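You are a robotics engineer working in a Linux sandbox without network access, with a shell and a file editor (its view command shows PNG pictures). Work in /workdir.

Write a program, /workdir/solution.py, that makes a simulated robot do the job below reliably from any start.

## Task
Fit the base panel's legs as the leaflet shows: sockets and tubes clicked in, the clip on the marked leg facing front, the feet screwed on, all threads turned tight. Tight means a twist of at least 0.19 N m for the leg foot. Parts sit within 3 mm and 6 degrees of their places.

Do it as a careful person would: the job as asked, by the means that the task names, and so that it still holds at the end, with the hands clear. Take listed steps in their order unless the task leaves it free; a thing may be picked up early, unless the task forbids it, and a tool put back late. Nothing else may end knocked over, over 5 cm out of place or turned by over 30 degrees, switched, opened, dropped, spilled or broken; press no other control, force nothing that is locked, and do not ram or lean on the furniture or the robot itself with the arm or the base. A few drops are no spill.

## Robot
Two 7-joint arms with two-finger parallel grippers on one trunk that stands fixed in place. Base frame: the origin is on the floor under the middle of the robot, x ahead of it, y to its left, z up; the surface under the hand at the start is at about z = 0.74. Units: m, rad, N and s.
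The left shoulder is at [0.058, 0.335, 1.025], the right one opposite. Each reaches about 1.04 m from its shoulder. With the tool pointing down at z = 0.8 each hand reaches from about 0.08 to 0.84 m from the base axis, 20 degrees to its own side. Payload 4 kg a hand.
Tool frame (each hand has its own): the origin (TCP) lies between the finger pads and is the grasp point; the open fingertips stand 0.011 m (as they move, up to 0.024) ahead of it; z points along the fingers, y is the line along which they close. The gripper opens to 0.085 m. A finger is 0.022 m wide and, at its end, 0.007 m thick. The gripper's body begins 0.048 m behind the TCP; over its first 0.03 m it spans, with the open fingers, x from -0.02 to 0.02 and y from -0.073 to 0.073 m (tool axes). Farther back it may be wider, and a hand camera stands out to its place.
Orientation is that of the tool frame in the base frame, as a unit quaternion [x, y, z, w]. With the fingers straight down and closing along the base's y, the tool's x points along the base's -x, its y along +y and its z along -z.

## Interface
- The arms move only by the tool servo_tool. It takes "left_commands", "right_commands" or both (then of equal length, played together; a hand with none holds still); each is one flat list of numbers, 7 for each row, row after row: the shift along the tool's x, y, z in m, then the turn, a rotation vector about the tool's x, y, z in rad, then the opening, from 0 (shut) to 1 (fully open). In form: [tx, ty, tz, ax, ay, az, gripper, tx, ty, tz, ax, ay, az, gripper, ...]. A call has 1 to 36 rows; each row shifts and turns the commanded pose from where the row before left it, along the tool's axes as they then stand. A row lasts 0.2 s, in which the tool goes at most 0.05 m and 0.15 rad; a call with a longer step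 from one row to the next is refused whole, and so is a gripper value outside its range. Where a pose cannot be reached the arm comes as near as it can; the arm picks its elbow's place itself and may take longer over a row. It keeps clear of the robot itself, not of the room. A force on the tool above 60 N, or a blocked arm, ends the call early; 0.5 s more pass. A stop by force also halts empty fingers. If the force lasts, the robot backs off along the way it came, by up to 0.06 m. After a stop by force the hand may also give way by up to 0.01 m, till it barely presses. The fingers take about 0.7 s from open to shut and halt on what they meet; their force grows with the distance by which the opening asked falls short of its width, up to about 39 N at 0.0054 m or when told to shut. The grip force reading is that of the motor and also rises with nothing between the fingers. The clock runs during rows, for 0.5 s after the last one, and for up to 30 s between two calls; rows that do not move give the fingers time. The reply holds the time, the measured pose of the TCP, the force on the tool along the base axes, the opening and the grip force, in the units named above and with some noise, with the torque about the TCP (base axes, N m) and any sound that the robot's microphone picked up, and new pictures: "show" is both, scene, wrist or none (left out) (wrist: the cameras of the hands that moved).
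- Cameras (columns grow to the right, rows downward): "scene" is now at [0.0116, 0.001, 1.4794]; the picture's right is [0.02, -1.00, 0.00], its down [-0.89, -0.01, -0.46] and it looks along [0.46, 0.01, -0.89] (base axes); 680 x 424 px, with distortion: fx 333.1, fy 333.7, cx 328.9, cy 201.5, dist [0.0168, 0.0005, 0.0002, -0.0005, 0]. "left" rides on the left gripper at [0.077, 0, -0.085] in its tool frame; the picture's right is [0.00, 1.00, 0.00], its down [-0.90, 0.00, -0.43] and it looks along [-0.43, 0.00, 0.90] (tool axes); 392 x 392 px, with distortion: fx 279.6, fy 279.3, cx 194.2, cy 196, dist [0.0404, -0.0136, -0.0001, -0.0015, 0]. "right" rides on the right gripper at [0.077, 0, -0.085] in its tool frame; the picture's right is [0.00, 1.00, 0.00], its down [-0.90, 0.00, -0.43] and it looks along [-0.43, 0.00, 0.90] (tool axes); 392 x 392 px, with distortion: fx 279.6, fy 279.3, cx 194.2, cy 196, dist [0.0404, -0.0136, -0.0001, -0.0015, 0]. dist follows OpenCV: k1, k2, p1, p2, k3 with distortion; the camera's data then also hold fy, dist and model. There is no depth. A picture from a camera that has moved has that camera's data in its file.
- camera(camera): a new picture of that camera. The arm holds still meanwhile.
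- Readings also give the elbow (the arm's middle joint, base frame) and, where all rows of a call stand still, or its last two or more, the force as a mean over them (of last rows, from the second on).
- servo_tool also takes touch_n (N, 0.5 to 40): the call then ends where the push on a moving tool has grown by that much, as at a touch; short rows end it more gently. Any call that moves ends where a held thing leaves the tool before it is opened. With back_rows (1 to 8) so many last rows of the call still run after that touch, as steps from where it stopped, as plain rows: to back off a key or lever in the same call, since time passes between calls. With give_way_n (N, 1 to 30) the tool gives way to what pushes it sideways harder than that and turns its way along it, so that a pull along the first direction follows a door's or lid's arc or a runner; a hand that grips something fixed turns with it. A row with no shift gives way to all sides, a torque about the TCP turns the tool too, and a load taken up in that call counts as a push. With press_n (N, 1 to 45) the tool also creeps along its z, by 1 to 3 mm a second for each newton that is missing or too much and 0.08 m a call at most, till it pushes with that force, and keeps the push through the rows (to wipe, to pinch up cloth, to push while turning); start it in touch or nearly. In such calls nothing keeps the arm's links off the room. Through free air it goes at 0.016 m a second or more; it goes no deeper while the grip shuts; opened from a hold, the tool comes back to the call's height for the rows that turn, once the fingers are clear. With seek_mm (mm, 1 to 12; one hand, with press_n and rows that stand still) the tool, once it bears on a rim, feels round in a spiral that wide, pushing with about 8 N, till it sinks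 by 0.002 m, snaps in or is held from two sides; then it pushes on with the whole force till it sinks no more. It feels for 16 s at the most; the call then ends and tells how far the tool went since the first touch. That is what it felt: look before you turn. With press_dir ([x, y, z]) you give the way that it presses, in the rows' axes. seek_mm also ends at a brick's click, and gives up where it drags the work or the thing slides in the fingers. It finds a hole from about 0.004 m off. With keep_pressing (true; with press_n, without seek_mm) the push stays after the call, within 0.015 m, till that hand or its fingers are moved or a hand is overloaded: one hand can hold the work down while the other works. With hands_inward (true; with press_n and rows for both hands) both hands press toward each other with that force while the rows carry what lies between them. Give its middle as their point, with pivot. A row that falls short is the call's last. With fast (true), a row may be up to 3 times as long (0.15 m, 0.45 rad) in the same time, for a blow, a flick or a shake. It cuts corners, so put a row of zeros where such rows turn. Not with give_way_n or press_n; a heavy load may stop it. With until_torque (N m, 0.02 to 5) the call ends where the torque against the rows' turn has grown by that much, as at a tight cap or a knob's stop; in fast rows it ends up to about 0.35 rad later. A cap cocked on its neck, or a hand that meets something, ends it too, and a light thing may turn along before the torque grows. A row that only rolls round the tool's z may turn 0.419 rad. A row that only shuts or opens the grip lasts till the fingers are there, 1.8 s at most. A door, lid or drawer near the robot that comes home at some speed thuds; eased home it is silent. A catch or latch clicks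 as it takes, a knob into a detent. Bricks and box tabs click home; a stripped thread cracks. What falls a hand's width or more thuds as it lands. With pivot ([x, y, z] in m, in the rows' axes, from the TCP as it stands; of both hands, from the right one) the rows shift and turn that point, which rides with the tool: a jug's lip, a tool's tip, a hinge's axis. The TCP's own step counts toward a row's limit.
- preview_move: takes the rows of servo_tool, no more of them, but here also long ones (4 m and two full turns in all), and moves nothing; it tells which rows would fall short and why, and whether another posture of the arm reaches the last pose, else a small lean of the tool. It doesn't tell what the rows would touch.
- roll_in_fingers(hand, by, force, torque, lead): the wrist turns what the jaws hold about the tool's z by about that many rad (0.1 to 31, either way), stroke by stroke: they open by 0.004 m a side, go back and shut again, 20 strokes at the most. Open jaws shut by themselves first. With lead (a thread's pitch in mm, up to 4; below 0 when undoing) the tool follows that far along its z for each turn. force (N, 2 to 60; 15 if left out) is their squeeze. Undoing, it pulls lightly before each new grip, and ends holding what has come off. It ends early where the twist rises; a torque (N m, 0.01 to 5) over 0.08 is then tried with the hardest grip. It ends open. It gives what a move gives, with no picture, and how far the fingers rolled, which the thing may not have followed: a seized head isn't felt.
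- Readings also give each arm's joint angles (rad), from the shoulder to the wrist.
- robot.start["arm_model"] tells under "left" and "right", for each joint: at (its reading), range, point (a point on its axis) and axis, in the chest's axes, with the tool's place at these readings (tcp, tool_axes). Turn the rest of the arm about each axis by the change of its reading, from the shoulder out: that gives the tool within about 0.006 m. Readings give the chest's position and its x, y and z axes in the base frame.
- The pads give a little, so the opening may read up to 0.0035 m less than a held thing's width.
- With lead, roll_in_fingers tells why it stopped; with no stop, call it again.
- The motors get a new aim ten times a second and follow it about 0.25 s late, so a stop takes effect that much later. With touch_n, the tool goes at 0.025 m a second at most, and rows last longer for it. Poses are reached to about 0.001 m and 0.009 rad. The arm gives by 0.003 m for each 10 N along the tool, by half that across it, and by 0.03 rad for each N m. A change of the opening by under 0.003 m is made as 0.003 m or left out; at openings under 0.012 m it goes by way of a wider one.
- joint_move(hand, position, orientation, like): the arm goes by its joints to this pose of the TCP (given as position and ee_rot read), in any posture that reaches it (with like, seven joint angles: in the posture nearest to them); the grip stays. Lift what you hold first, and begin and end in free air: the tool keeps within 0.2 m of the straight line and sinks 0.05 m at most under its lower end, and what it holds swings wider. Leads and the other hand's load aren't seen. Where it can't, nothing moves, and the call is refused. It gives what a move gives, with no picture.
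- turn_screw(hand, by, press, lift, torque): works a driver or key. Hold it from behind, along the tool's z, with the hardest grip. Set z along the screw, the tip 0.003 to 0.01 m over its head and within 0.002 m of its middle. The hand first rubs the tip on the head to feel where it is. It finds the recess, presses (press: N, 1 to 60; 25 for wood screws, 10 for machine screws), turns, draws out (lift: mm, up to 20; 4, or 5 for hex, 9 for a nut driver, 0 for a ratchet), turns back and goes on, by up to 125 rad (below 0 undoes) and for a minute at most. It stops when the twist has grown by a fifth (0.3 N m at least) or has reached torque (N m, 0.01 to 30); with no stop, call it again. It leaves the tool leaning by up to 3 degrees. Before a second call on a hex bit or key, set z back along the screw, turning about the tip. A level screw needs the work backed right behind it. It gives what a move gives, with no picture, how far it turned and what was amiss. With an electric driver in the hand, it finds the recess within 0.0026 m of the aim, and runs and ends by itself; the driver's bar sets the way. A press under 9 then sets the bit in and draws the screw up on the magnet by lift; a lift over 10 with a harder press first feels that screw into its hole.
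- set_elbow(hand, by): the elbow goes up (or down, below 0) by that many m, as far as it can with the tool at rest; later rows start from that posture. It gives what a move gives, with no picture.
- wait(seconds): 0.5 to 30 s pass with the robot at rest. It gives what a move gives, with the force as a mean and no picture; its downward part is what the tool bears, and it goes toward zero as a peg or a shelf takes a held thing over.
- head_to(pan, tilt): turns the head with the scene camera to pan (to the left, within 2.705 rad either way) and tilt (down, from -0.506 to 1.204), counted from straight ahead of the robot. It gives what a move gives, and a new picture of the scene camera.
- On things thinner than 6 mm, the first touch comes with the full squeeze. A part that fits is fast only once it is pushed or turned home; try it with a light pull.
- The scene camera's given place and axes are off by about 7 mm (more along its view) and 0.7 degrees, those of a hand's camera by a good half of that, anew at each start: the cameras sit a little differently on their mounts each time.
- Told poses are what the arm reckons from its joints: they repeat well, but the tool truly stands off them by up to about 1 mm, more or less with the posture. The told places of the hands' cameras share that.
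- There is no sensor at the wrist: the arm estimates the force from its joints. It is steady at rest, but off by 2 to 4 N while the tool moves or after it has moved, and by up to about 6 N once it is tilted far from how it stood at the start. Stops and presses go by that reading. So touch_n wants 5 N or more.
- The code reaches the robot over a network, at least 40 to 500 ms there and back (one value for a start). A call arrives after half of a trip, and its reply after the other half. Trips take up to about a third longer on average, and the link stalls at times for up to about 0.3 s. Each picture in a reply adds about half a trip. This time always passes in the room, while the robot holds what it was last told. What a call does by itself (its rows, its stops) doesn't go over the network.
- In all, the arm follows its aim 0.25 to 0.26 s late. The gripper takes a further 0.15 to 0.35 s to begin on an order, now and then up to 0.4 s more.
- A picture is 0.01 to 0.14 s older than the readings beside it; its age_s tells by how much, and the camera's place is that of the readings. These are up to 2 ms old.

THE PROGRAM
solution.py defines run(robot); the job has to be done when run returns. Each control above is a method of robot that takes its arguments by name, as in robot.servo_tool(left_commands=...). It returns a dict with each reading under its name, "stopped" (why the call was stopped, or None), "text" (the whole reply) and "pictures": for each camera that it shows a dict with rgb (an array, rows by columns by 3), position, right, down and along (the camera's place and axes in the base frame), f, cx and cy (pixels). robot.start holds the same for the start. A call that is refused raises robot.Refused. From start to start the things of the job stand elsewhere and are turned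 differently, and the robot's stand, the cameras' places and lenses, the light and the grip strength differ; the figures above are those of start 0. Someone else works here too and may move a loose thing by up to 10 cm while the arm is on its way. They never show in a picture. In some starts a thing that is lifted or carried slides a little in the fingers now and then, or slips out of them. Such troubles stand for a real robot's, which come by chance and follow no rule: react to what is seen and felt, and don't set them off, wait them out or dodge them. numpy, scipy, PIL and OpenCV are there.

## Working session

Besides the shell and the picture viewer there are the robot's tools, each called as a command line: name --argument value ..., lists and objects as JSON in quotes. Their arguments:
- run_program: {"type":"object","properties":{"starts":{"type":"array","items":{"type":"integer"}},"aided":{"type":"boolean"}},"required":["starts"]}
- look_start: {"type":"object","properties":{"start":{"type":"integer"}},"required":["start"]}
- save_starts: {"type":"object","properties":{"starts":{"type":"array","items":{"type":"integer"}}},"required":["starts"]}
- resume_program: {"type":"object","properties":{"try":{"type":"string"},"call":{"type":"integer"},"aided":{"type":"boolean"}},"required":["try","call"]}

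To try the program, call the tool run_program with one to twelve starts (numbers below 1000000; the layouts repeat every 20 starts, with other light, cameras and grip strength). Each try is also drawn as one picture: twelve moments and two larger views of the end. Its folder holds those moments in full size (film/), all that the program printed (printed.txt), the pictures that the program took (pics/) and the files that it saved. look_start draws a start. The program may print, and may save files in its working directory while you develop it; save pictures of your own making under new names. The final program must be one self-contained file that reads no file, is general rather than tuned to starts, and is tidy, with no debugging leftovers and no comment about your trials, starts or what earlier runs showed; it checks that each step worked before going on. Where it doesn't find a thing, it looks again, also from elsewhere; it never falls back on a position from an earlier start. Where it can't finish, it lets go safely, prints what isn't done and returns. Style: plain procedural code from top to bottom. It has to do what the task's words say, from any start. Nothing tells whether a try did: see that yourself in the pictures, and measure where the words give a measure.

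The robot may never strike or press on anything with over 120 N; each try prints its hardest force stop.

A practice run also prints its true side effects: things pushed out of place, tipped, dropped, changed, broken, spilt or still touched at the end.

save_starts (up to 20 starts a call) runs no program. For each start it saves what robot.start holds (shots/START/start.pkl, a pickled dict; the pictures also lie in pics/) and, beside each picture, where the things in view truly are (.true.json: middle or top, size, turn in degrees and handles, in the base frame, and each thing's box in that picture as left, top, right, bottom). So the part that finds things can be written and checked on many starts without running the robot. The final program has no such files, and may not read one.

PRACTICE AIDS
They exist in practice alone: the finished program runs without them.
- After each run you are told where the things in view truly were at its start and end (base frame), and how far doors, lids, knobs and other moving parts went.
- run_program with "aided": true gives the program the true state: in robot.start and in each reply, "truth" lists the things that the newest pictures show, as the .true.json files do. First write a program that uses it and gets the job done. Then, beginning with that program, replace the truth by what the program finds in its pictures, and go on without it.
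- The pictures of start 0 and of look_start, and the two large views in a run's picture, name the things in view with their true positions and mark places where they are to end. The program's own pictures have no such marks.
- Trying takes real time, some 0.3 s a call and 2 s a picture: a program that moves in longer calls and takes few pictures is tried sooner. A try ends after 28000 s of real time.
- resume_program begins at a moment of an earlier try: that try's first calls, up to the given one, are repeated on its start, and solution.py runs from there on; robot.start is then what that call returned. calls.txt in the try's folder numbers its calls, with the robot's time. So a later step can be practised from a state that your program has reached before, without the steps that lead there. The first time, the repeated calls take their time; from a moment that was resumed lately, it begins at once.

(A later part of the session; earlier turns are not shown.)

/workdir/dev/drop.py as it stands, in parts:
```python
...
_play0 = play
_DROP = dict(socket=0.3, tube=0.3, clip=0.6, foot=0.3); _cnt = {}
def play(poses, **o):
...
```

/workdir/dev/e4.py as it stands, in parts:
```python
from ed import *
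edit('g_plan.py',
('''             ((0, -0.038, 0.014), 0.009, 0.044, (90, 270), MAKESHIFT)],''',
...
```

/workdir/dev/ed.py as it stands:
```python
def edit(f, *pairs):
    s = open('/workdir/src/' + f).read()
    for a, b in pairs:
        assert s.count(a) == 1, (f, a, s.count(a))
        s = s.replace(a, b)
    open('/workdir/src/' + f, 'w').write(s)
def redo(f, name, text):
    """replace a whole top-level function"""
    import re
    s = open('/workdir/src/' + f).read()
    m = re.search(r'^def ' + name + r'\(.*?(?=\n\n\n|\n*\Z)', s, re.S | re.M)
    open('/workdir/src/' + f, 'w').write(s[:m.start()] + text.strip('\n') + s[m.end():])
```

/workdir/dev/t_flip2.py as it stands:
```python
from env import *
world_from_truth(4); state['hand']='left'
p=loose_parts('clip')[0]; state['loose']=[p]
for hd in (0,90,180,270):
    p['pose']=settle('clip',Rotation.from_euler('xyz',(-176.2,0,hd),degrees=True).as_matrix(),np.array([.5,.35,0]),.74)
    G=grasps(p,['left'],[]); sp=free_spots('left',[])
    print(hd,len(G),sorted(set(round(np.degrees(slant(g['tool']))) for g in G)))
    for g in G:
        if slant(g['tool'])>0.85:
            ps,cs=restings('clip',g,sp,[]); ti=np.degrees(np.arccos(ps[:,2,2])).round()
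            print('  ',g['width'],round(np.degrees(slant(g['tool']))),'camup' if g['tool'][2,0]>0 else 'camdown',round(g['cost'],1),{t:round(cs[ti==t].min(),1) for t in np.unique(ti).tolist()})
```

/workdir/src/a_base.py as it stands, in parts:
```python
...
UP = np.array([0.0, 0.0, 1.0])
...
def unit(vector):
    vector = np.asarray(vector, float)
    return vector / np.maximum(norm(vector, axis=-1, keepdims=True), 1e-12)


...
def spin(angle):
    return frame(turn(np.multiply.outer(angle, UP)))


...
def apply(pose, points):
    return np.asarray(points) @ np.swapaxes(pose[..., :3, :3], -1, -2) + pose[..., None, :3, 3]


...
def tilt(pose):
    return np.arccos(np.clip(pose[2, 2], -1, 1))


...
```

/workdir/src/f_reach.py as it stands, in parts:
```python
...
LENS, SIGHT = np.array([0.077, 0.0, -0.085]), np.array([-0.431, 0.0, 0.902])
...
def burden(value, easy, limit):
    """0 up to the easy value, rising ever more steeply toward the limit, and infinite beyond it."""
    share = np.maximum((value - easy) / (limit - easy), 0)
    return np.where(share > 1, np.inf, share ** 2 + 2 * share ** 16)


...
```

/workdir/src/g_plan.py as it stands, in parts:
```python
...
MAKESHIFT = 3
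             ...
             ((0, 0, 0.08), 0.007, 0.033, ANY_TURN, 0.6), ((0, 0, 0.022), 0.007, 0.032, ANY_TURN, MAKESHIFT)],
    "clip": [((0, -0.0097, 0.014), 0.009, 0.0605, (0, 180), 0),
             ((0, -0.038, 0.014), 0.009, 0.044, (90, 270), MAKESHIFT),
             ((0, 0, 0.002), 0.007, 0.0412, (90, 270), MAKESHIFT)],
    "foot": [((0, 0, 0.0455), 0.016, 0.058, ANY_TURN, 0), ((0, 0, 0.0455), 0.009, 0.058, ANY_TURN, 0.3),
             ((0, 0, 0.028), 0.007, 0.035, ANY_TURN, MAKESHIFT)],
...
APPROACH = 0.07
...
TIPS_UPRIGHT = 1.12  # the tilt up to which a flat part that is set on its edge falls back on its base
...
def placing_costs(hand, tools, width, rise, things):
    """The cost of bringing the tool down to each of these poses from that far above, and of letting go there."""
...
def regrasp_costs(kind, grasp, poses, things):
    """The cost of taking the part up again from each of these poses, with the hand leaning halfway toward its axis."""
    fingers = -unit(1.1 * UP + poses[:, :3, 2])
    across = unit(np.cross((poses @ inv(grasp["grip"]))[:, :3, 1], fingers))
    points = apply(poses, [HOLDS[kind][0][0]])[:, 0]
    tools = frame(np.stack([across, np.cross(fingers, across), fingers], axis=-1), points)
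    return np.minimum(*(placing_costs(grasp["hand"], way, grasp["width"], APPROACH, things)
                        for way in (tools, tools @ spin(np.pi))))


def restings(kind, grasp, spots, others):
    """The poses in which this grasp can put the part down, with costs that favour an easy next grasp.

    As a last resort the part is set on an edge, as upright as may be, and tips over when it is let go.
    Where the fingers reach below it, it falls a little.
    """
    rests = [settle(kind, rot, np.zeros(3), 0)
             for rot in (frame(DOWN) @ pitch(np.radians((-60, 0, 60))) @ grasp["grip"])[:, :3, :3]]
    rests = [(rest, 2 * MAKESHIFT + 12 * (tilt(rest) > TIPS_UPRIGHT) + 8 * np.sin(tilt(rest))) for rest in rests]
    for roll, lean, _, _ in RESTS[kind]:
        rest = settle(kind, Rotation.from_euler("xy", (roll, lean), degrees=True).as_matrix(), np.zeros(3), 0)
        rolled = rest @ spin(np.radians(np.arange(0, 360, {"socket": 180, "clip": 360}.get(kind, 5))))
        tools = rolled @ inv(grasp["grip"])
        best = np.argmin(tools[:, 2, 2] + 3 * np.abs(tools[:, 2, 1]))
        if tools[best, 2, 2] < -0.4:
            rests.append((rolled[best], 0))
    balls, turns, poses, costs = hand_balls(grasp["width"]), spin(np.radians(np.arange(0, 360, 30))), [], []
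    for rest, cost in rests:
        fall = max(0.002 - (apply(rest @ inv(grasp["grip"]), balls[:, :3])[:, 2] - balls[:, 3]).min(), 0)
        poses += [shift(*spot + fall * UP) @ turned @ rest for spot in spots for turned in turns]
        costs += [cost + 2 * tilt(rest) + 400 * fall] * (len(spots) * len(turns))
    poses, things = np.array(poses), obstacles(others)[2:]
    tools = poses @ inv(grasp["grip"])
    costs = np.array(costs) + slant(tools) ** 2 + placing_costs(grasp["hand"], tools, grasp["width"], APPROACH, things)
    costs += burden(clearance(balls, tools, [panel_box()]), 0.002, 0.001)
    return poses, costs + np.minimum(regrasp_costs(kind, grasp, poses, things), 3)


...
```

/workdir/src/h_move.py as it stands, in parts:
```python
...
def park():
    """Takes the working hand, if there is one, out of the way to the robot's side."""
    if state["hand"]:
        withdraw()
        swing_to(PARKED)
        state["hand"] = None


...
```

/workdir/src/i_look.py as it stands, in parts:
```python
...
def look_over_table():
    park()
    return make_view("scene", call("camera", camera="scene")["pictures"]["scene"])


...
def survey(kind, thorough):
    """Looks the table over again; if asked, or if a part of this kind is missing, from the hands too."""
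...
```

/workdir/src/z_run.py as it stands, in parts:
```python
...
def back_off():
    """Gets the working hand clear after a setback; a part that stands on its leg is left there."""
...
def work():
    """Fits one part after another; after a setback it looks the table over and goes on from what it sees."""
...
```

```bash
cd /workdir/dev && sed -i 's/np.arccos(ps\[:,2,2\])/np.arccos(ps[:,2,2].clip(-1,1))/' t_flip2.py && OPENBLAS_NUM_THREADS=1 python t_flip2.py | sed 's/np.float64//g'; export OPENBLAS_NUM_THREADS=1; (timeout 400 python t_stress.py 5 100 clip v > /tmp/st1.txt 2>&1 &); timeout 400 python t_stress.py 1 100 clip v | cut -c1-200; sleep 10; cat /tmp/st1.txt | cut -c1-300
```

```text
0 35 [2, 4, 8, 10, 14, 16, 20, 22, 26, 28, 32, 34, 38, 40, 44, 46, 50, 56, 62]
   0.0412 50 camup 3.9 {66.0: (38.1), 126.0: (28.9), 174.0: (26.1)}
   0.0412 56 camup 4.2 {60.0: (25.8), 120.0: (29.1), 180.0: (25.5)}
   0.0412 62 camup 4.4 {54.0: (25.5), 114.0: (29.3), 174.0: (26.1)}
90 10 [2, 4, 8, 10, 14, 16, 22, 28, 34, 40]
180 34 [2, 4, 8, 10, 14, 16, 20, 22, 26, 28, 32, 34, 38, 40, 44, 46, 52, 58]
   0.0412 52 camup 4.0 {72.0: (31.0), 132.0: (28.6), 168.0: (26.7)}
   0.0412 58 camup 4.2 {66.0: (31.0), 126.0: (28.9), 174.0: (26.1)}
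270 10 [2, 4, 8, 10, 14, 20, 26, 32, 38, 44]
9 clip leg2 [0.4  0.48] tilt 176 l180[0.37 0.09]c29.9 l180[0.37 0.09]c29.3 l180[0.37 0.09]c29.3 l180[0.37 0.09]c29.3
4 clip leg2 [0.43 0.25] tilt 176 l180[0.43 0.21]c29.3 l180[0.43 0.21]c29.3 l180[0.43 0.21]c29.3 l180[0.43 0.21]c29.3
12 clip leg2 [0.54 0.52] tilt 176 l180[0.37 0.12]c29.9 l180[0.37 0.12]c29.3 l180[0.37 0.12]c29.3 l180[0.37 0.12]c29.3
16 clip leg2 [0.61 0.36] tilt 176 l180[0.52 0.27]c29.3 l180[0.52 0.27]c29.3 l180[0.52 0.27]c29.3 l180[0.52 0.27]c29.3
[(('clip', 7), 4)]
13 clip leg2 [0.65 0.41] tilt 176 l180[0.4  0.06]c30.1 l180[0.4  0.06]c29.3 l180[0.4  0.06]c29.3 l180[0.4  0.06]c29.3
19 clip leg2 [0.53 0.51] tilt 176 l180[0.43 0.12]c29.3 l180[0.43 0.12]c29.3 l180[0.43 0.12]c29.3 l180[0.43 0.12]c29.3
0 clip leg2 [0.59 0.55] tilt 176 l180[0.37 0.12]c29.3 l180[0.37 0.12]c29.3 l180[0.37 0.12]c29.3 l180[0.37 0.12]c29.3
5 clip leg2 [0.63 0.49] tilt 176 l180[0.46 0.09]c29.3 l180[0.46 0.09]c29.3 l180[0.46 0.09]c29.3 l180[0.46 0.09]c29.3
[(('clip', 7), 4)]
```

```bash
cd /workdir/dev && python - <<'EOF'
from ed import *
edit('g_plan.py',
('12 * (tilt(rest) > TIPS_UPRIGHT)','20 * (tilt(rest) > TIPS_UPRIGHT)'),
('''             ((0, -0.038, 0.014), 0.009, 0.044, (90, 270), MAKESHIFT),
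             ((0, 0, 0.002), 0.007, 0.0412, (90, 270), MAKESHIFT)],''',
'''             ((0, -0.038, 0.014), 0.009, 0.044, (90, 270), MAKESHIFT),
             ((0, -0.038, 0.004), 0.007, 0.044, (90, 270), MAKESHIFT),
             ((0, 0, 0.002), 0.007, 0.0412, (90, 270), MAKESHIFT)],'''),
('fingers = -unit(1.1 * UP + poses[:, :3, 2])','fingers = -unit(1.1 * UP + poses[:, :3, 2] + 0.16 * poses[:, :3, 1])'))
EOF
OPENBLAS_NUM_THREADS=1 python t_flip2.py | sed 's/np.float64//g'; export OPENBLAS_NUM_THREADS=1; (timeout 400 python t_stress.py 5 150 clip v > /tmp/st1.txt 2>&1 &); timeout 400 python t_stress.py 1 150 clip v | cut -c1-200; sleep 15; cat /tmp/st1.txt | cut -c1-300
```

```text
0 70 [2, 4, 8, 10, 14, 16, 20, 22, 26, 28, 32, 34, 38, 40, 44, 46, 50, 56, 62]
   0.044 50 camup 3.9 {66.0: (36.7), 126.0: (36.9), 174.0: (34.1)}
   0.0412 50 camup 3.9 {66.0: (46.1), 126.0: (36.9), 174.0: (34.1)}
   0.044 56 camup 4.1 {60.0: (16.1), 120.0: (37.1), 180.0: (33.5)}
   0.0412 56 camup 4.2 {60.0: (25.8), 120.0: (37.1), 180.0: (33.5)}
   0.044 62 camup 4.4 {54.0: (15.5), 114.0: (37.3), 174.0: (34.1)}
   0.0412 62 camup 4.4 {54.0: (25.5), 114.0: (37.3), 174.0: (34.1)}
90 20 [2, 4, 8, 10, 14, 16, 22, 28, 34, 40, 46]
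180 69 [2, 4, 8, 10, 14, 16, 20, 22, 26, 28, 32, 34, 38, 40, 44, 46, 50, 52, 58]
   0.0412 52 camup 4.0 {72.0: (39.0), 132.0: (36.6), 168.0: (34.7)}
   0.044 52 camup 4.0 {72.0: (53.3), 132.0: (36.6), 168.0: (34.8)}
   0.0412 58 camup 4.2 {66.0: (39.0), 126.0: (36.9), 174.0: (34.1)}
   0.044 58 camup 4.2 {66.0: (52.7), 126.0: (36.9), 174.0: (34.2)}
   0.044 50 camup 5.4 {66.0: (36.7), 126.0: (36.9), 174.0: (34.1)}
270 20 [2, 4, 8, 10, 14, 16, 20, 26, 32, 38, 44]
9 clip leg2 [0.4  0.48] tilt 176 l54[0.43 0.3 ]c22.6
4 clip leg2 [0.43 0.25] tilt 176 l180[0.43 0.21]c37.3 l60[0.43 0.21]c25.6
12 clip leg2 [0.54 0.52] tilt 176 l180[0.52 0.39]c37.9 l60[0.52 0.39]c25.4
16 clip leg2 [0.61 0.36] tilt 176 l60[0.52 0.27]c34.0
19 clip leg2 [0.54 0.49] tilt 176 l180[0.34 0.06]c37.3 l60[0.55 0.39]c25.6
0 clip leg2 [0.51 0.56] tilt 176 l60[0.46 0.36]c32.6 l0[0.37 0.12]c2.0
14 clip leg2 [0.63 0.27] tilt 176 r54[ 0.4  -0.06]c21.8
14 clip leg2 [0.66 0.37] tilt 176 l54[0.55 0.27]c22.2
8 clip leg2 [0.75 0.34] tilt 176 l180[0.49 0.12]c37.9 l60[0.49 0.12]c25.4
8 clip leg2 [0.65 0.36] tilt 176 l54[0.49 0.12]c21.7
9 clip leg2 [0.43 0.44] tilt 176 l180[0.43 0.3 ]c37.9 l60[0.43 0.3 ]c25.6
6 clip leg2 [0.51 0.44] tilt 176 l180[0.46 0.06]c37.9 l180[0.46 0.06]c37.3 l180[0.46 0.06]c37.3 l180[0.46 0.06]c37.3
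[(('clip', 1), 5), (('clip', 2), 6), (('clip', 7), 1)]
13 clip leg2 [0.65 0.41] tilt 176 l180[0.43 0.3 ]c37.9 l60[0.43 0.3 ]c25.6
19 clip leg2 [0.53 0.51] tilt 176 l54[0.55 0.39]c21.7 l0[0.43 0.12]c2.0
0 clip leg2 [0.59 0.55] tilt 176 l180[0.46 0.36]c37.3 l60[0.46 0.36]c25.5
5 clip leg2 [0.63 0.49] tilt 176 l180[0.43 0.3 ]c37.3 l60[0.43 0.3 ]c26.0
2 clip leg2 [0.48 0.43] tilt 176 l54[0.43 0.03]c22.0
19 clip leg2 [0.55 0.57] tilt 176 l54[0.55 0.39]c22.3 l0[0.43 0.12]c2.0
7 clip leg2 [0.62 0.45] tilt 176 l180[0.46 0.33]c37.9 l60[0.43 0.3 ]c25.5
17 clip leg2 [0.68 0.41] tilt 176 l60[0.58 0.36]c23.9
0 clip leg2 [0.49 0.51] tilt 176 r54[ 0.52 -0.3 ]c23.0
5 clip leg2 [0.53 0.48] tilt 176 l180[0.43 0.3 ]c37.9 l60[0.43 0.3 ]c26.0
11 clip leg2 [0.53 0.37] tilt 176 r54[ 0.49 -0.27]c22.5
2 clip leg2 [0.5  0.43] tilt 176 l180[0.58 0.33]c37.9 l60[0.58 0.33]c25.3
15 clip leg2 [0.53 0.38] tilt 176 l180[0.52 0.21]c37.3 l60[0.52 0.21]c25.3
9 clip leg2 [0.42 0.48] tilt 176 l54[0.43 0.3 ]c22.3
5 clip leg2 [0.55 0.53] tilt 176 l180[0.43 0.3 ]c37.9 l60[0.43 0.3 ]c26.0
18 clip leg2 [0.52 0.39] tilt 176 l180[0.43 0.45]c37.9 l60[0.43 0.45]c25.7
13 clip leg2 [0.61 0.37] tilt 176 r60[ 0.58 -0.24]c33.1
```

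```bash
cd /workdir && python - <<'EOF'
import sys; sys.path.insert(0,'dev')
from ed import *
edit('g_plan.py',
('''             ((0, -0.038, 0.004), 0.007, 0.044, (90, 270), MAKESHIFT),
             ((0, 0, 0.002), 0.007, 0.0412, (90, 270), MAKESHIFT)],''','''             ((0, -0.038, 0.004), 0.007, 0.044, (90, 270), MAKESHIFT)],'''))
EOF
cat dev/r_clip.py dev/r_one.py build.py; grep -n "=====\|DROP\|examine\|survey$" runs/024_start40/trace.txt | awk '$2>690 && $2<800' | cut -c1-150;  grep -n "=====\|DROP\|examine\|survey$" runs/024_start45/trace.txt | awk '$2>740 && $2<800' | cut -c1-150
```

```text
def resumed():
    state['held']['spare']=SPARE_OPENING
    make_fast(*state['pending'])
    check_clip()
    for _ in range(3):
        if state['pending']:
            try: make_fast(*state['pending']); check_clip()
            except Setback as e: back_off()
    park()
def resumed():
    global undone, check_clip
    if state['held']: state['held'].setdefault('spare', SPARE_OPENING)
    _u = undone; n0 = len(_u())
    undone = lambda: _u() if len(_u()) >= n0 else []
    check_clip = lambda: None
    work(); back_off()
import sys,glob,pickle,zlib,base64
s=''.join(open(f).read().rstrip('\n')+'\n\n\n' for f in sorted(glob.glob('/workdir/src/*.py'))).rstrip('\n')+'\n'
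if len(sys.argv)>1:
    s+=open('/workdir/dev/debug.py').read()
    if len(sys.argv)>2:
        n=int(sys.argv[3]); st=pickle.load(open(f'/workdir/runs/{sys.argv[2]}/log.pkl','rb'))['snaps'][n]
        s+=f"RESUME={base64.b64encode(zlib.compress(pickle.dumps(st)))!r}\nRESUME_N={n}\n"+open(sys.argv[4]).read()
compile(s,'solution.py','exec'); open('/workdir/solution.py','w').write(s); print(s.count('\n'),'lines')
421: 695 1625.0 ===== clip loose cffff cpu 195
430: 710 1655.7 DROP clip [0.327 0.276 0.896]
436: 711 1657.0 survey
438: 724 1695.1 examine clip [0.338 0.284 0.75 ] [('clip', np.float64(0.93), 'err [-1.8  0.5  0.1] tilt 0.1/0 yaw -0.1')] true (array([0.337, 0.284, 0
440: 724 1695.1 ===== clip loose cffff cpu 200
456: 746 1739.5 DROP clip [0.288 0.172 0.913]
462: 747 1740.9 survey
464: 759 1769.9 examine clip [0.306 0.112 0.768] [('clip', np.float64(0.85), 'err [0.4 0.7 2.6] tilt 0.3/176 yaw 179.8')] true (array([0.303, 0.112, 0
466: 786 1823.3 ===== clip loose cffff cpu 208
476: 798 1844.0 survey
436: 750 1881.6 ===== clip loose cffff cpu 167
445: 766 1923.4 DROP clip [0.408 0.224 0.914]
451: 767 1924.9 survey
453: 780 1971.7 examine clip [0.408 0.243 0.751] [] true (array([0.406, 0.24 , 0.763]), 24)
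455: 792 2009.8 ===== clip loose cffff cpu 209
461: 795 2043.2 survey
```

```bash
cd /workdir && cat > dev/r_surv.py <<'EOF'
def resumed():
    global undone, check_clip
    _u = undone; n0 = len(_u())
    undone = lambda: _u() if len(_u()) >= n0 else []
    check_clip = lambda: None
    survey(_u()[0], False)
    work(); back_off(); park(); look_over_table()
EOF
python build.py d 024_start40 747 dev/r_surv.py
```

```text
2083 lines
```

resume_program --try "024_start40" --call 747 --aided true

```text
start 40: the program ran to its end; ended at 2526 s after 266 calls; force stops 0; side effects: none; picture: runs/025_start40/film.png
truly, at the start (base frame, m): unit base panel middle [0.384, 0.072, 0.749], turned -86.0 degrees; leg clip middle [0.534, 0.505, 0.751], turned -115.0 degrees; leg socket middle [0.301, 0.47, 0.761], turned -115.0 degrees; leg tube middle [0.549, 0.351, 0.79], turned -97.0 degrees; leg foot middle [0.302, -0.178, 0.767], turned -90.0 degrees; leg socket middle [0.266, 0.393, 0.761], turned -115.0 degrees; leg tube middle [0.49, -0.204, 0.756], turned -145.0 degrees; leg foot middle [0.37, -0.377, 0.764], turned -56.0 degrees; leg socket middle [0.379, 0.434, 0.761], turned -115.0 degrees; leg tube middle [0.503, 0.415, 0.756], turned 176.0 degrees; leg foot middle [0.245, -0.331, 0.764], turned -104.0 degrees; leg socket middle [0.343, 0.357, 0.761], turned -115.0 degrees; leg tube middle [0.485, -0.347, 0.756], turned 102.0 degrees; leg foot middle [0.387, -0.263, 0.767], turned -90.0 degrees; foot board middle [0.345, -0.22, 0.752], turned -90.0 degrees; leaflet middle [0.68, 0.058, 0.873], turned -96.0 degrees
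truly, at the end (base frame, m): unit base panel middle [0.385, 0.072, 0.749], turned -86.0 degrees; leg clip middle [0.276, 0.2, 0.797], turned -84.0 degrees; leg socket middle [0.465, 0.214, 0.767], turned -86.0 degrees; leg tube middle [0.465, 0.214, 0.813], turned 15.0 degrees; leg foot middle [0.302, -0.178, 0.767], turned -90.0 degrees; leg socket middle [0.286, 0.201, 0.767], turned -86.0 degrees; leg tube middle [0.305, -0.069, 0.813], turned -50.0 degrees; leg foot middle [0.37, -0.377, 0.764], turned -56.0 degrees; leg socket middle [0.305, -0.069, 0.767], turned -86.0 degrees; leg tube middle [0.286, 0.201, 0.813], turned -67.0 degrees; leg foot middle [0.245, -0.331, 0.764], turned -104.0 degrees; leg socket middle [0.485, -0.056, 0.767], turned -86.0 degrees; leg tube middle [0.485, -0.056, 0.813], turned 171.0 degrees; leg foot middle [0.387, -0.263, 0.767], turned -90.0 degrees; socket board middle [0.322, 0.413, 0.746], turned -115.0 degrees
Setback: the clip has slipped out of the fingers.
Setback: the clip has slipped out of the fingers.
Setback: the clip has slipped out of the fingers.
Setback: the clip has slipped out of the fingers.
fitted 9 t 2525.9 calls 1013
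```

```bash
cd /workdir && cut -c1-260 runs/025_start40/trace.txt | grep -v "^ *[0-9]* *[0-9.]*  *off" | head -90
```

```text
 747 1740.9 survey
 750 1748.4 standing clip 2 scene None true z 0.767 yaw 144.0
 759 1770.4 examine clip [0.306 0.112 0.768] [('clip', np.float64(0.94), 'err [-0.2  1.   0.1] tilt 176.0/176 yaw 0.1')] true (array([0.303, 0.112, 0.767]), 176)
 759 1770.4 surveyed clip [([0.304, 0.112, 0.768], np.float64(0.94), 176)] true [([0.303, 0.112, 0.767], 176)]
 759 1770.4 ===== clip loose ffffc cpu 22
 759 1770.4 take left [0.3044 0.112  0.768 ] tilt 176 leg None cost 37.9
 761 1795.6 locate 1 merit 0.95 err [ 0.5  1.2 -0.4] tilt 176.1/176 yaw 0.1 n 5
 763 1802.0 locate 2 merit 0.94 err [ 0.3  1.  -0.3] tilt 176.2/176 yaw 0.1 n 5
 767 1809.1    close_on/slide {'touch_n': 8} p [0.2808 0.1269 0.7898] F [-1.6  0.  -0.6] M [ 0.04 -0.26  0.06] w 0.058 j7 2.037 []
 768 1811.0 grip slant 4 lean 180 w 0.0439 f 50.2 [ 0.1404 -0.3114 -0.2447]
 769 1812.4 !! play the clip has slipped out of the fingers
 769 1812.4 !! take the clip has slipped out of the fingers
 769 1812.4 !! fit_next the clip has slipped out of the fingers
 769 1812.4 back_off
 771 1815.5 survey
 774 1822.4 standing clip 2 scene None true z 0.767 yaw 145.0
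 783 1844.7 examine clip [0.301 0.115 0.769] [('clip', np.float64(0.94), 'err [-1.   0.7  0.1] tilt 176.0/176 yaw -0.1')] true (array([0.299, 0.115, 0.767]), 176)
 783 1844.7 surveyed clip [([0.3, 0.115, 0.768], np.float64(0.94), 176)] true [([0.299, 0.115, 0.767], 176)]
 783 1844.7 ===== clip loose ffffc cpu 47
 783 1844.7 take right [0.2996 0.1147 0.768 ] tilt 176 leg None cost 38.9
 788 1879.0 locate 1 merit 0.94 err [-0.2  0.2  0.3] tilt 176.1/176 yaw -0.1 n 5
 790 1885.7 locate 2 merit 0.96 err [0.1 0.4 0.1] tilt 175.8/176 yaw -0.1 n 5
 794 1893.3    close_on/slide {'touch_n': 8} p [0.2784 0.1286 0.7904] F [1.9 0.  1.5] M [0.16 0.09 0.27] w 0.058 j7 -1.611 []
 795 1895.2 grip slant 10 lean 174 w 0.0439 f 50.8 [0.9835 0.4736 0.0806]
 796 1896.5 !! play the clip has slipped out of the fingers
 796 1896.5 !! take the clip has slipped out of the fingers
 796 1896.5 !! fit_next the clip has slipped out of the fingers
 796 1896.5 back_off
 798 1899.5 survey
 801 1907.8 standing clip 2 scene None true z 0.767 yaw 145.0
 810 1929.2 examine clip [0.296 0.118 0.768] [('clip', np.float64(0.94), 'err [-0.8  1.   0.1] tilt 176.1/176 yaw -0.4')] true (array([0.293, 0.118, 0.767]), 176)
 837 2000.6 surveyed clip [([0.294, 0.117, 0.768], np.float64(0.97), 176)] true [([0.293, 0.118, 0.767], 176)]
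 837 2000.6 ===== clip loose cffff cpu 77
 837 2000.6 take right [0.2943 0.1173 0.7684] tilt 176 leg None cost 40.4
 839 2007.4 locate 1 merit 0.94 err [0.  0.6 0.1] tilt 176.1/176 yaw -0.4 n 5
 841 2014.2 locate 2 merit 0.96 err [ 0.3  0.6 -0.2] tilt 175.7/176 yaw -0.5 n 5
 845 2021.5    close_on/slide {'touch_n': 8} p [0.2737 0.131  0.7898] F [1.8 0.1 1.2] M [0.15 0.18 0.31] w 0.0583 j7 -1.484 []
 846 2023.4 grip slant 16 lean 168 w 0.0439 f 50.5 [0.5136 0.2735 0.176 ]
 848 2025.2 see_grip d [ 0.  -0.   1.3] [ 0.1 -1.2  0.3] err [-0.5 -0.4  1.5] tilt 174.6/176 yaw 0.1
 848 2025.2 put_down
 849 2028.4 !! play the clip has slipped out of the fingers
 849 2028.4 !! go the clip has slipped out of the fingers
 849 2028.4 !! put_down the clip has slipped out of the fingers
 849 2028.4 !! fit_next the clip has slipped out of the fingers
 849 2028.4 back_off
 851 2031.3 survey
 854 2040.4 standing clip 2 scene None true z 0.767 yaw 143.0
 863 2063.2 examine clip [ 0.378 -0.021  0.768] [('clip', np.float64(0.96), 'err [ 0.4  0.7 -0.3] tilt 176.2/176 yaw 0.2')] true (array([ 0.375, -0.021,  0.767]), 176)
 863 2063.2 surveyed clip [([0.377, -0.021, 0.768], np.float64(0.96), 176)] true [([0.375, -0.021, 0.767], 176)]
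 863 2063.2 ===== clip loose ffffc cpu 106
 863 2063.2 take right [ 0.377  -0.0213  0.7675] tilt 176 leg None cost 39.4
 865 2087.2 locate 1 merit 0.94 err [ 0.4  0.8 -0.2] tilt 176.2/176 yaw 0.4 n 5
 867 2093.6 locate 2 merit 0.94 err [ 0.5  0.8 -0.1] tilt 176.2/176 yaw 0.3 n 5
 871 2100.9    close_on/slide {'touch_n': 8} p [ 0.3553 -0.0067  0.79  ] F [2.  0.9 1.9] M [-0.07  0.36  0.25] w 0.058 j7 1.401 []
 872 2102.8 grip slant 16 lean 168 w 0.0439 f 50.3 [-0.0569  0.6248  0.4835]
 874 2104.6 see_grip d [ 0.9 -0.3 -2.4] [-0.1 -1.4  0.3] err [ 0.4 -0.  -1.9] tilt 177.5/176 yaw -0.0
 874 2104.6 put_down
 877 2113.0    put_down/slide {'touch_n': 6} p [ 0.5357 -0.2742  0.7728] F [0.3 0.7 1.3] M [0.07 0.08 0.18] w 0.0439 j7 0.562 ["stopped in row 7 (right hand): the force on the tool changed by as much as was asked; the commanded pose now lies on the row's line,
 879 2115.6 ===== clip loose ffffc cpu 112
 880 2122.4 go calls 1 q [ 0.194  0.466  0.367  1.803 -0.298  0.895 -1.777] model [ 0.47 -0.27  0.88 -2.33]
 888 2140.3 examine clip [ 0.52 -0.3   0.76] [('clip', np.float64(0.97), 'err [ 0.2 -0.4 -0.2] tilt 176.1/176 yaw 0.4')] true (array([ 0.52 , -0.301,  0.749]), 176)
 888 2140.3 take right [ 0.5192 -0.3031  0.7497] tilt 176 leg None cost 37.3
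 890 2163.6 locate 1 merit 0.94 err [ 0.6 -0.3  0.5] tilt 176.0/176 yaw 0.4 n 5
 891 2170.7 go calls 1 q [ 0.325  0.621  0.38   1.749 -0.387  0.805 -1.831] model [ 0.48 -0.33  0.8  -2.48]
 892 2170.7 locate 2 merit 0.96 err [ 0.5 -0.5 -0.1] tilt 175.8/176 yaw 0.4 n 5
 896 2179.1    close_on/slide {'touch_n': 8} p [ 0.5341 -0.2786  0.7725] F [0.3 0.  1.6] M [0.16 0.04 0.03] w 0.0583 j7 -1.74 []
 897 2180.9 grip slant 4 lean 180 w 0.0439 f 49.4 [ 0.7117 -0.198   0.331 ]
 899 2182.7 see_grip d [ 0.2 -0.6  0.4] [-0.2 -0.2  0.1] err [-0.2 -1.1  0.5] tilt 175.6/176 yaw 0.2
 899 2182.7 put_down
 902 2189.8    put_down/slide {'touch_n': 6} p [ 0.5054 -0.184   0.7728] F [0.7 0.2 2.4] M [-0.11  0.09  0.08] w 0.0439 j7 -1.225 ["stopped in row 7 (right hand): the force on the tool changed by as much as was asked; the commanded pose now lies on the row's l
 904 2192.5 ===== clip loose ffffc cpu 139
 905 2196.4 go calls 1 q [ 0.454  0.489  0.44   1.808 -0.351  0.871 -1.93 ] model [ 0.47 -0.3   0.86 -2.55]
 913 2214.5 examine clip [ 0.52  -0.21   0.753] [('clip', np.float64(0.96), 'err [ 1. -0. -0.] tilt 176.2/176 yaw 0.1')] true (array([ 0.518, -0.209,  0.749]), 176)
 913 2214.5 take right [ 0.5199 -0.2106  0.7499] tilt 176 leg None cost 37.3
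 915 2237.2 locate 1 merit 0.96 err [1.3 0.3 0.4] tilt 176.2/176 yaw 0.1 n 5
 917 2245.1 locate 2 merit 0.94 err [1.2 0.2 0.2] tilt 176.4/176 yaw 0.0 n 5
 921 2253.4    close_on/slide {'touch_n': 8} p [ 0.5058 -0.1861  0.7727] F [0.9 1.1 1.7] M [-0.02  0.3   0.37] w 0.0583 j7 1.333 []
 922 2255.3 grip slant 4 lean 180 w 0.0439 f 50.5 [-0.1164 -0.6837  0.4548]
 924 2257.1 see_grip d [-1.5 -0.6  0.7] [0.1 0.2 0.2] err [-1.2  0.1  0.2] tilt 176.1/176 yaw -0.1
 924 2257.1 put_down
 927 2263.6    put_down/slide {'touch_n': 6} p [ 0.5206 -0.2689  0.7732] F [0.3 0.7 1.4] M [0.1  0.08 0.26] w 0.0439 j7 1.026 ["stopped in row 7 (right hand): the force on the tool changed by as much as was asked; the commanded pose now lies on the row's line,
 929 2266.1 ===== clip loose ffffc cpu 166
 930 2273.8 go calls 1 q [ 0.264  0.485  0.464  1.82  -0.365  0.885 -1.71 ] model [ 0.46 -0.28  0.86 -2.33]
 938 2291.9 examine clip [ 0.52  -0.3    0.752] [('clip', np.float64(0.97), 'err [ 0.7 -0.2  0. ] tilt 176.2/176 yaw 0.0')] true (array([ 0.52 , -0.297,  0.749]), 176)
 938 2291.9 take right [ 0.5207 -0.2991  0.7499] tilt 176 leg None cost 37.3
 940 2314.2 locate 1 merit 0.95 err [ 1.1 -0.1  0.3] tilt 176.1/176 yaw 0.1 n 5
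 942 2322.6 locate 2 merit 0.95 err [ 0.6 -0.1  0.1] tilt 176.1/176 yaw 0.0 n 5
 946 2332.1    close_on/slide {'touch_n': 8} p [ 0.5207 -0.2709  0.7733] F [ 0.4 -1.2  0.8] M [0.43 0.11 0.05] w 0.0583 j7 1.157 []
 947 2333.8 grip slant 4 lean 180 w 0.0439 f 50.7 [ 0.2877 -0.5227  0.9434]
 948 2335.1 !! play the clip has slipped out of the fingers
```

```bash
cd /workdir && cut -c1-200 runs/025_start40/trace.txt | grep -v "^ *[0-9]* *[0-9.]*  *off" | sed -n '91,150p' | grep -v "!! [tfgp][aiou]"; grep -h "grip slant.*w 0.04[34]" runs/0[12]*/trace.txt | grep -v "lean 1[678]" | head; grep -l "clip has slipped" runs/0*/trace.txt
```

```text
 948 2335.1 back_off
 950 2338.1 survey
 953 2343.9 standing clip 2 scene None true z 0.749 yaw 83.0
 963 2376.3 examine clip [ 0.534 -0.299  0.75 ] [('clip', np.float64(0.96), 'err [ 0.5  0.1 -0. ] tilt 176.1/176 yaw 0.1')] true (array([ 0.533, -0.298,  0.749]), 176)
 963 2376.3 surveyed clip [([0.533, -0.3, 0.75], np.float64(0.96), 176)] true [([0.533, -0.298, 0.749], 176)]
 963 2376.3 ===== clip loose ffffc cpu 217
 963 2376.3 take right [ 0.5334 -0.2997  0.7499] tilt 176 leg None cost 22.8
 965 2402.3 locate 1 merit 0.95 err [0.7 0.4 0. ] tilt 176.1/176 yaw 0.1 n 5
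 967 2411.6 locate 2 merit 0.96 err [ 0.4  0.4 -0.2] tilt 176.3/176 yaw 0.2 n 5
 971 2421.3    close_on/slide {'touch_n': 8} p [ 0.5348 -0.2579  0.7655] F [-0.1  1.2  3.3] M [0.29 0.21 0.36] w 0.0583 j7 -2.491 []
 972 2423.0 grip slant 56 lean 120 w 0.0439 f 49.9 [-0.4339 -0.0462  0.0073]
 974 2424.8 see_grip d [0.2 0.5 0.5] [ 0.2  1.  -0.2] err [-0.6  0.1  0.7] tilt 177.3/176 yaw 0.3
 974 2424.8 put_down
 977 2433.7    put_down/slide {'touch_n': 6} p [ 0.5202 -0.3331  0.8002] F [ 2.  -0.1  0.3] M [0.18 0.11 0.38] w 0.0439 j7 -0.764 ["stopped in row 7 (right hand): the force on the tool changed by as m
 979 2436.3 ===== clip loose ffffc cpu 231
 988 2458.8 examine clip [ 0.52 -0.3   0.77] [('clip', np.float64(0.96), 'err [ 0.1  0.1 -0.2] tilt 0.2/0 yaw -0.1')] true (array([ 0.524, -0.31 ,  0.751]), 0)
 988 2458.8 take right [ 0.5242 -0.3081  0.7498] tilt 0 leg 2 cost 0.5
 990 2480.3 locate 1 merit 0.94 err [ 0.5 -0.  -0.4] tilt 0.2/0 yaw -0.2 n 5
 993 2490.3 locate 2 merit 0.91 err [ 0.2 -0.1 -0.3] tilt 0.2/0 yaw -0.2 n 5
 997 2495.8    close_on/slide {'touch_n': 8} p [ 0.5222 -0.3107  0.7635] F [ 1.1 -0.4  1.2] M [ 0.13  0.2  -0.04] w 0.0745 j7 1.813 []
 998 2497.7 grip slant 12 lean 12 w 0.0605 f 50.4 [-0.1252 -0.4452  1.0544]
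1000 2499.5 see_grip d [-0.5 -0.4 -0.4] [ 0.1 -0.8 -0. ] err [-1.4 -0.5  0.5] tilt 1.0/1 yaw -0.2
1000 2499.5 set_in 2 0
1001 2504.9 hover slant 11 [ 0.003 -0.029  0.128]
1002 2504.9 see_grip d [-0.1 -0.2 -0.6] [0.2 0.6 0. ] err [ 0.4 -0.2 -0.7] tilt 1.0/1 yaw 0.2
1002 2504.9 panel d [-0.7 -0.4] -0.0 err [-0.1  0.9] 0.1
1002 2504.9 seat 2 [-0.2 -0.3] [0.2853 0.2008 0.7864]
1005 2513.5    lower/slide {'touch_n': 7} p [0.2758 0.2021 0.8257] F [0.1 0.7 2.2] M [0.06 0.08 0.33] w 0.0605 j7 0.068 []
1005 2513.5 set_in -> True h 16.2
1005 2513.5 make_fast
1006 2514.5    make_fast/slide {'touch_n': 7} p [0.2758 0.2021 0.8258] F [0.1 0.6 2.6] M [0.04 0.09 0.31] w 0.0605 j7 0.068 []
1009 2517.2 panel d [0.2 0.1] -0.0 err [0.1 1.1] 0.1
1009 2517.2 standing clip 2 right z 0.5 yaw 0.9 true z 0.797 yaw 2.0
1009 2517.2 back_off
1013 2525.9 end [('clip', 2), ('socket', 0), ('socket', 1), ('socket', 2), ('socket', 3), ('tube', 0), ('tube', 1), ('tube', 2), ('tube', 3)] cpu 250
 360  827.5 grip slant 4 lean 0 w 0.044 f 42.6 [-0.219   0.3425 -0.1649]
 972 2423.0 grip slant 56 lean 120 w 0.0439 f 49.9 [-0.4339 -0.0462  0.0073]
runs/024_start40/trace.txt
runs/025_start40/trace.txt
```

```bash
cd /workdir/dev && python - <<'EOF'
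from ed import *
edit('g_plan.py',
('''    "clip": [((0, -0.0097, 0.014), 0.009, 0.0605, (0, 180), 0),
             ((0, -0.038, 0.014), 0.009, 0.044, (90, 270), MAKESHIFT),
             ((0, -0.038, 0.004), 0.007, 0.044, (90, 270), MAKESHIFT)],''',
'''    "clip": [((0, -0.0097, 0.014), 0.009, 0.0605, (0, 180), 0),
             ((0, -0.0097, 0.005), 0.009, 0.0605, (0, 180), MAKESHIFT),
             ((0, 0, 0.013), 0.009, 0.0412, (90, 270), MAKESHIFT),
             ((0, -0.038, 0.005), 0.008, 0.044, (90, 270), MAKESHIFT + 2)],'''),
('''    return np.minimum(*(placing_costs(grasp["hand"], way, grasp["width"], APPROACH, things)
                        for way in (tools, tools @ spin(np.pi))))''',
'''    return np.minimum(*(placing_costs(grasp["hand"], way, grasp["width"], APPROACH, things)
                        + burden((apply(way, [LENS])[:, 0] - points)[:, 2], 0.03, 0.005)
                        for way in (tools, tools @ spin(np.pi))))'''))
EOF
export OPENBLAS_NUM_THREADS=1; (timeout 500 python t_stress.py 7 300 > /tmp/st1.txt 2>&1 &); timeout 500 python t_stress.py 1 300 clip v | cut -c1-200; sleep 15; cat /tmp/st1.txt | cut -c1-300
```

```text
9 clip leg2 [0.4  0.48] tilt 176 l54[0.43 0.3 ]c24.6
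4 clip leg2 [0.43 0.25] tilt 176 l180[0.43 0.21]c37.6 l60[0.43 0.21]c33.8
12 clip leg2 [0.54 0.52] tilt 176 l180[0.52 0.39]c38.2 l180[0.52 0.39]c37.3 l180[0.52 0.39]c37.3 l180[0.52 0.39]c37.3
16 clip leg2 [0.61 0.36] tilt 176 l180[0.52 0.27]c37.6 l180[0.52 0.27]c37.3 l180[0.52 0.27]c37.3 l180[0.52 0.27]c37.3
19 clip leg2 [0.54 0.49] tilt 176 l180[0.55 0.48]c37.6 l60[0.55 0.39]c24.2 l0[0.43 0.12]c2.0
0 clip leg2 [0.51 0.56] tilt 176 l180[0.46 0.36]c38.2 l60[0.34 0.33]c34.3
14 clip leg2 [0.63 0.27] tilt 176 r54[ 0.4  -0.06]c23.8
14 clip leg2 [0.66 0.37] tilt 176 l54[0.55 0.27]c24.2
8 clip leg2 [0.75 0.34] tilt 176 l180[0.49 0.12]c39.2 r60[ 0.28 -0.21]c26.2
8 clip leg2 [0.65 0.36] tilt 176 l54[0.49 0.12]c23.7
9 clip leg2 [0.43 0.44] tilt 176 l180[0.43 0.39]c38.2 r60[ 0.61 -0.42]c32.9
6 clip leg2 [0.51 0.44] tilt 176 l180[0.52 0.36]c38.2 l180[0.52 0.36]c37.3 l180[0.52 0.36]c37.3 l180[0.52 0.36]c37.3
1 clip leg2 [0.58 0.31] tilt 176 l180[0.46 0.12]c37.6 l180[0.46 0.12]c37.3 l180[0.46 0.12]c37.3 l180[0.46 0.12]c37.3
17 clip leg2 [0.63 0.37] tilt 176 l54[0.58 0.36]c23.8
4 clip leg2 [0.6  0.21] tilt 176 r54[ 0.4  -0.09]c24.1
12 clip leg2 [0.54 0.51] tilt 176 l180[0.52 0.39]c37.6 l180[0.52 0.39]c37.3 l180[0.52 0.39]c37.3 l180[0.52 0.39]c37.3
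8 clip leg2 [0.68 0.43] tilt 176 l180[0.49 0.12]c38.2 r60[ 0.28 -0.21]c26.2
16 clip leg2 [0.61 0.41] tilt 176 r60[ 0.64 -0.48]c24.1
[(('clip', 1), 7), (('clip', 2), 5), (('clip', 3), 1), (('clip', 7), 5)]
18 clip leg2 [0.52 0.46] tilt 176 l180[0.46 0.06]c38.2 l180[0.46 0.06]c37.3 l180[0.46 0.06]c37.3 l180[0.46 0.06]c37.3
6 clip leg2 [0.55 0.39] tilt 176 l180[0.52 0.36]c38.2 l180[0.52 0.36]c37.3 l180[0.52 0.36]c37.3 l180[0.52 0.36]c37.3
10 clip leg2 [0.52 0.52] tilt 176 l180[0.49 0.3 ]c37.6 l180[0.49 0.3 ]c37.3 l180[0.49 0.3 ]c37.3 l180[0.49 0.3 ]c37.3
[(('clip', 1), 4), (('clip', 2), 7), (('clip', 7), 3), (('foot', 0), 16), (('foot', 1), 3), (('foot', 2), 1), (('socket', 0), 9), (('socket', 1), 7), (('socket', 2), 3), (('tube', 0), 13), (('tube', 1), 7)]
```

```bash
cd /workdir/dev && sed -i 's/poses\[:, :3, 2\] + 0.16 \* poses/poses[:, :3, 2] - 0.16 * poses/' ../src/g_plan.py; export OPENBLAS_NUM_THREADS=1; (timeout 500 python t_stress.py 7 200 clip v > /tmp/st1.txt 2>&1 &); timeout 500 python t_stress.py 1 200 clip v | cut -c1-200; sleep 15; cat /tmp/st1.txt | cut -c1-300
```

```text
9 clip leg2 [0.4  0.48] tilt 176 l54[0.43 0.3 ]c24.6
4 clip leg2 [0.43 0.25] tilt 176 l180[0.49 0.27]c37.6 r60[ 0.52 -0.42]c33.5
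12 clip leg2 [0.54 0.52] tilt 176 l180[0.55 0.48]c38.2 l180[0.52 0.39]c37.3 l60[0.52 0.39]c24.3 l0[0.37 0.12]c2.0
16 clip leg2 [0.61 0.36] tilt 176 l180[0.58 0.3 ]c37.6 l60[0.52 0.27]c25.7
19 clip leg2 [0.54 0.49] tilt 176 l180[0.34 0.06]c37.6 l180[0.34 0.06]c37.3 l180[0.34 0.06]c37.3 l180[0.34 0.06]c37.3
0 clip leg2 [0.51 0.56] tilt 176 l180[0.46 0.36]c38.2 l60[0.46 0.36]c24.5
14 clip leg2 [0.63 0.27] tilt 176 r54[ 0.4  -0.06]c23.8
14 clip leg2 [0.66 0.37] tilt 176 l54[0.52 0.21]c24.2
8 clip leg2 [0.75 0.34] tilt 176 l180[0.52 0.06]c39.2 l60[0.49 0.12]c24.8
8 clip leg2 [0.65 0.36] tilt 176 l54[0.49 0.12]c23.7
9 clip leg2 [0.43 0.44] tilt 176 l180[0.43 0.3 ]c38.2 l60[0.43 0.3 ]c25.1
6 clip leg2 [0.51 0.44] tilt 176 l180[0.52 0.36]c38.2 l60[0.52 0.36]c24.7
1 clip leg2 [0.58 0.31] tilt 176 l180[0.61 0.36]c37.6 l60[0.61 0.36]c24.2
17 clip leg2 [0.63 0.37] tilt 176 l54[0.58 0.3 ]c23.8
4 clip leg2 [0.6  0.21] tilt 176 r54[ 0.4  -0.09]c24.1
12 clip leg2 [0.54 0.51] tilt 176 l180[0.52 0.39]c37.6 l60[0.52 0.39]c24.3 l0[0.37 0.12]c2.0
8 clip leg2 [0.68 0.43] tilt 176 l180[0.52 0.06]c38.2 l60[0.49 0.12]c24.8
16 clip leg2 [0.61 0.41] tilt 176 r60[ 0.64 -0.48]c24.1
[(('clip', 1), 7), (('clip', 2), 8), (('clip', 3), 1), (('clip', 4), 1), (('clip', 7), 1)]
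18 clip leg2 [0.65 0.4 ] tilt 176 l180[0.58 0.27]c38.2 l60[0.43 0.45]c25.0
1 clip leg2 [0.54 0.35] tilt 176 l180[0.61 0.36]c37.6 l60[0.61 0.36]c24.2
2 clip leg2 [0.51 0.44] tilt 176 l180[0.58 0.33]c38.2 l60[0.43 0.03]c24.3
14 clip leg2 [0.54 0.34] tilt 176 l180[0.55 0.39]c37.6 r60[ 0.4  -0.06]c25.0
10 clip leg2 [0.54 0.41] tilt 176 l54[0.49 0.3 ]c24.3
9 clip leg2 [0.39 0.53] tilt 176 l54[0.43 0.3 ]c23.9
8 clip leg2 [0.65 0.36] tilt 176 l180[0.49 0.12]c37.6 l60[0.49 0.12]c25.3
16 clip leg2 [0.51 0.36] tilt 176 r60[ 0.64 -0.48]c25.7
19 clip leg2 [0.6  0.56] tilt 176 l180[0.34 0.06]c37.6 l180[0.34 0.06]c37.3 l180[0.34 0.06]c37.3 l180[0.34 0.06]c37.3
14 clip leg2 [0.69 0.34] tilt 176 l180[0.52 0.21]c37.6 l60[0.52 0.21]c24.3
10 clip leg2 [0.55 0.45] tilt 176 l180[0.49 0.3 ]c37.6 l60[0.49 0.3 ]c24.4
14 clip leg2 [0.62 0.3 ] tilt 176 l180[0.55 0.39]c38.2 r60[ 0.4  -0.06]c25.0
14 clip leg2 [0.66 0.33] tilt 176 l180[0.55 0.39]c38.2 r60[ 0.4  -0.06]c25.0
2 clip leg2 [0.51 0.47] tilt 176 l180[0.58 0.33]c37.6 l60[0.43 0.03]c24.3
7 clip leg2 [0.48 0.51] tilt 176 l54[0.43 0.3 ]c24.9
8 clip leg2 [0.68 0.32] tilt 176 l180[0.49 0.12]c38.2 l60[0.49 0.12]c25.3
11 clip leg2 [0.49 0.45] tilt 176 l54[0.49 0.27]c24.4
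8 clip leg2 [0.71 0.47] tilt 176 l180[0.49 0.12]c38.2 l60[0.49 0.12]c25.3
[(('clip', 1), 5), (('clip', 2), 12), (('clip', 7), 1)]
```

```bash
cd /workdir && sed -i 's/^_DROP = dict(socket=0.3, tube=0.3, clip=0.6, foot=0.3)/_DROP = dict(socket=0.05, tube=0.05, clip=0.9, foot=0.05)/; s/len(state\[.fitted.\])), 0) < 2 and/len(state["fitted"])), 0) < 3 and/' dev/drop.py && python build.py d && cat dev/drop.py >> solution.py && python dev/lint.py && cd dev && OPENBLAS_NUM_THREADS=1 timeout 500 python t_plan.py 0 3 9 10 14 | cut -c1-250
```

```text
2076 lines
[]
unused ['run']
0 21s sL1:0/0.0 sL0:6/0.0 sL3:6/0.0 sL2:12/0.6 tR1:30/3.0 tL0:0/0.6 tL3:-54/3.8 tLNone:66/4.9 [0 [0.37 0.12]] tL2:0/0.0 cL2:0/0.4 fL0:0/0.0 fL1:-6/0.0 fL2:0/0.1 fL3:-18/0.4
3 15s sL0:0/0.1 sL3:0/0.1 sL2:0/0.2 sL1:-6/0.5 tL0:36/2.8 tL2:0/0.0 tL3:0/0.0 tR1:0/0.6 cL2:0/1.0 fL3:-12/0.2 fR0:0/0.6 fR1:0/0.0 fR2:0/0.0
9 20s sL0:6/0.0 sL1:6/0.0 sL3:12/0.3 sR2:0/0.6 tL1:-48/3.8 tL3:-6/0.0 tL0:-18/0.4 tLNone:90/5.6 [90 [0.55 0.33]] tL2:30/2.3 cL2:0/0.4 fL0:0/0.0 fR1:0/0.6 fR2:0/0.0 fR3:0/0.0
10 14s sL1:0/0.1 sL3:0/0.1 sL0:12/0.5 sR2:0/0.7 tR1:-42/2.6 tR3:42/2.9 tL0:-54/4.0 tLNone:-96/5.9 [90 [0.67 0.33]] tL2:30/2.2 cL2:0/0.4 fL0:42/3.8 fL1:0/0.0 fL3:-12/0.3 fR2:0/0.6
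14 19s sL3:0/0.1 sL0:0/0.1 sL2:6/0.2 sL1:-6/0.4 tL0:30/3.0 tL2:0/0.0 tL3:-18/0.4 tR1:0/0.6 cL2:0/1.0 fR0:-42/4.5 fR1:0/0.0 fR2:0/0.0 fR3:6/0.1
```

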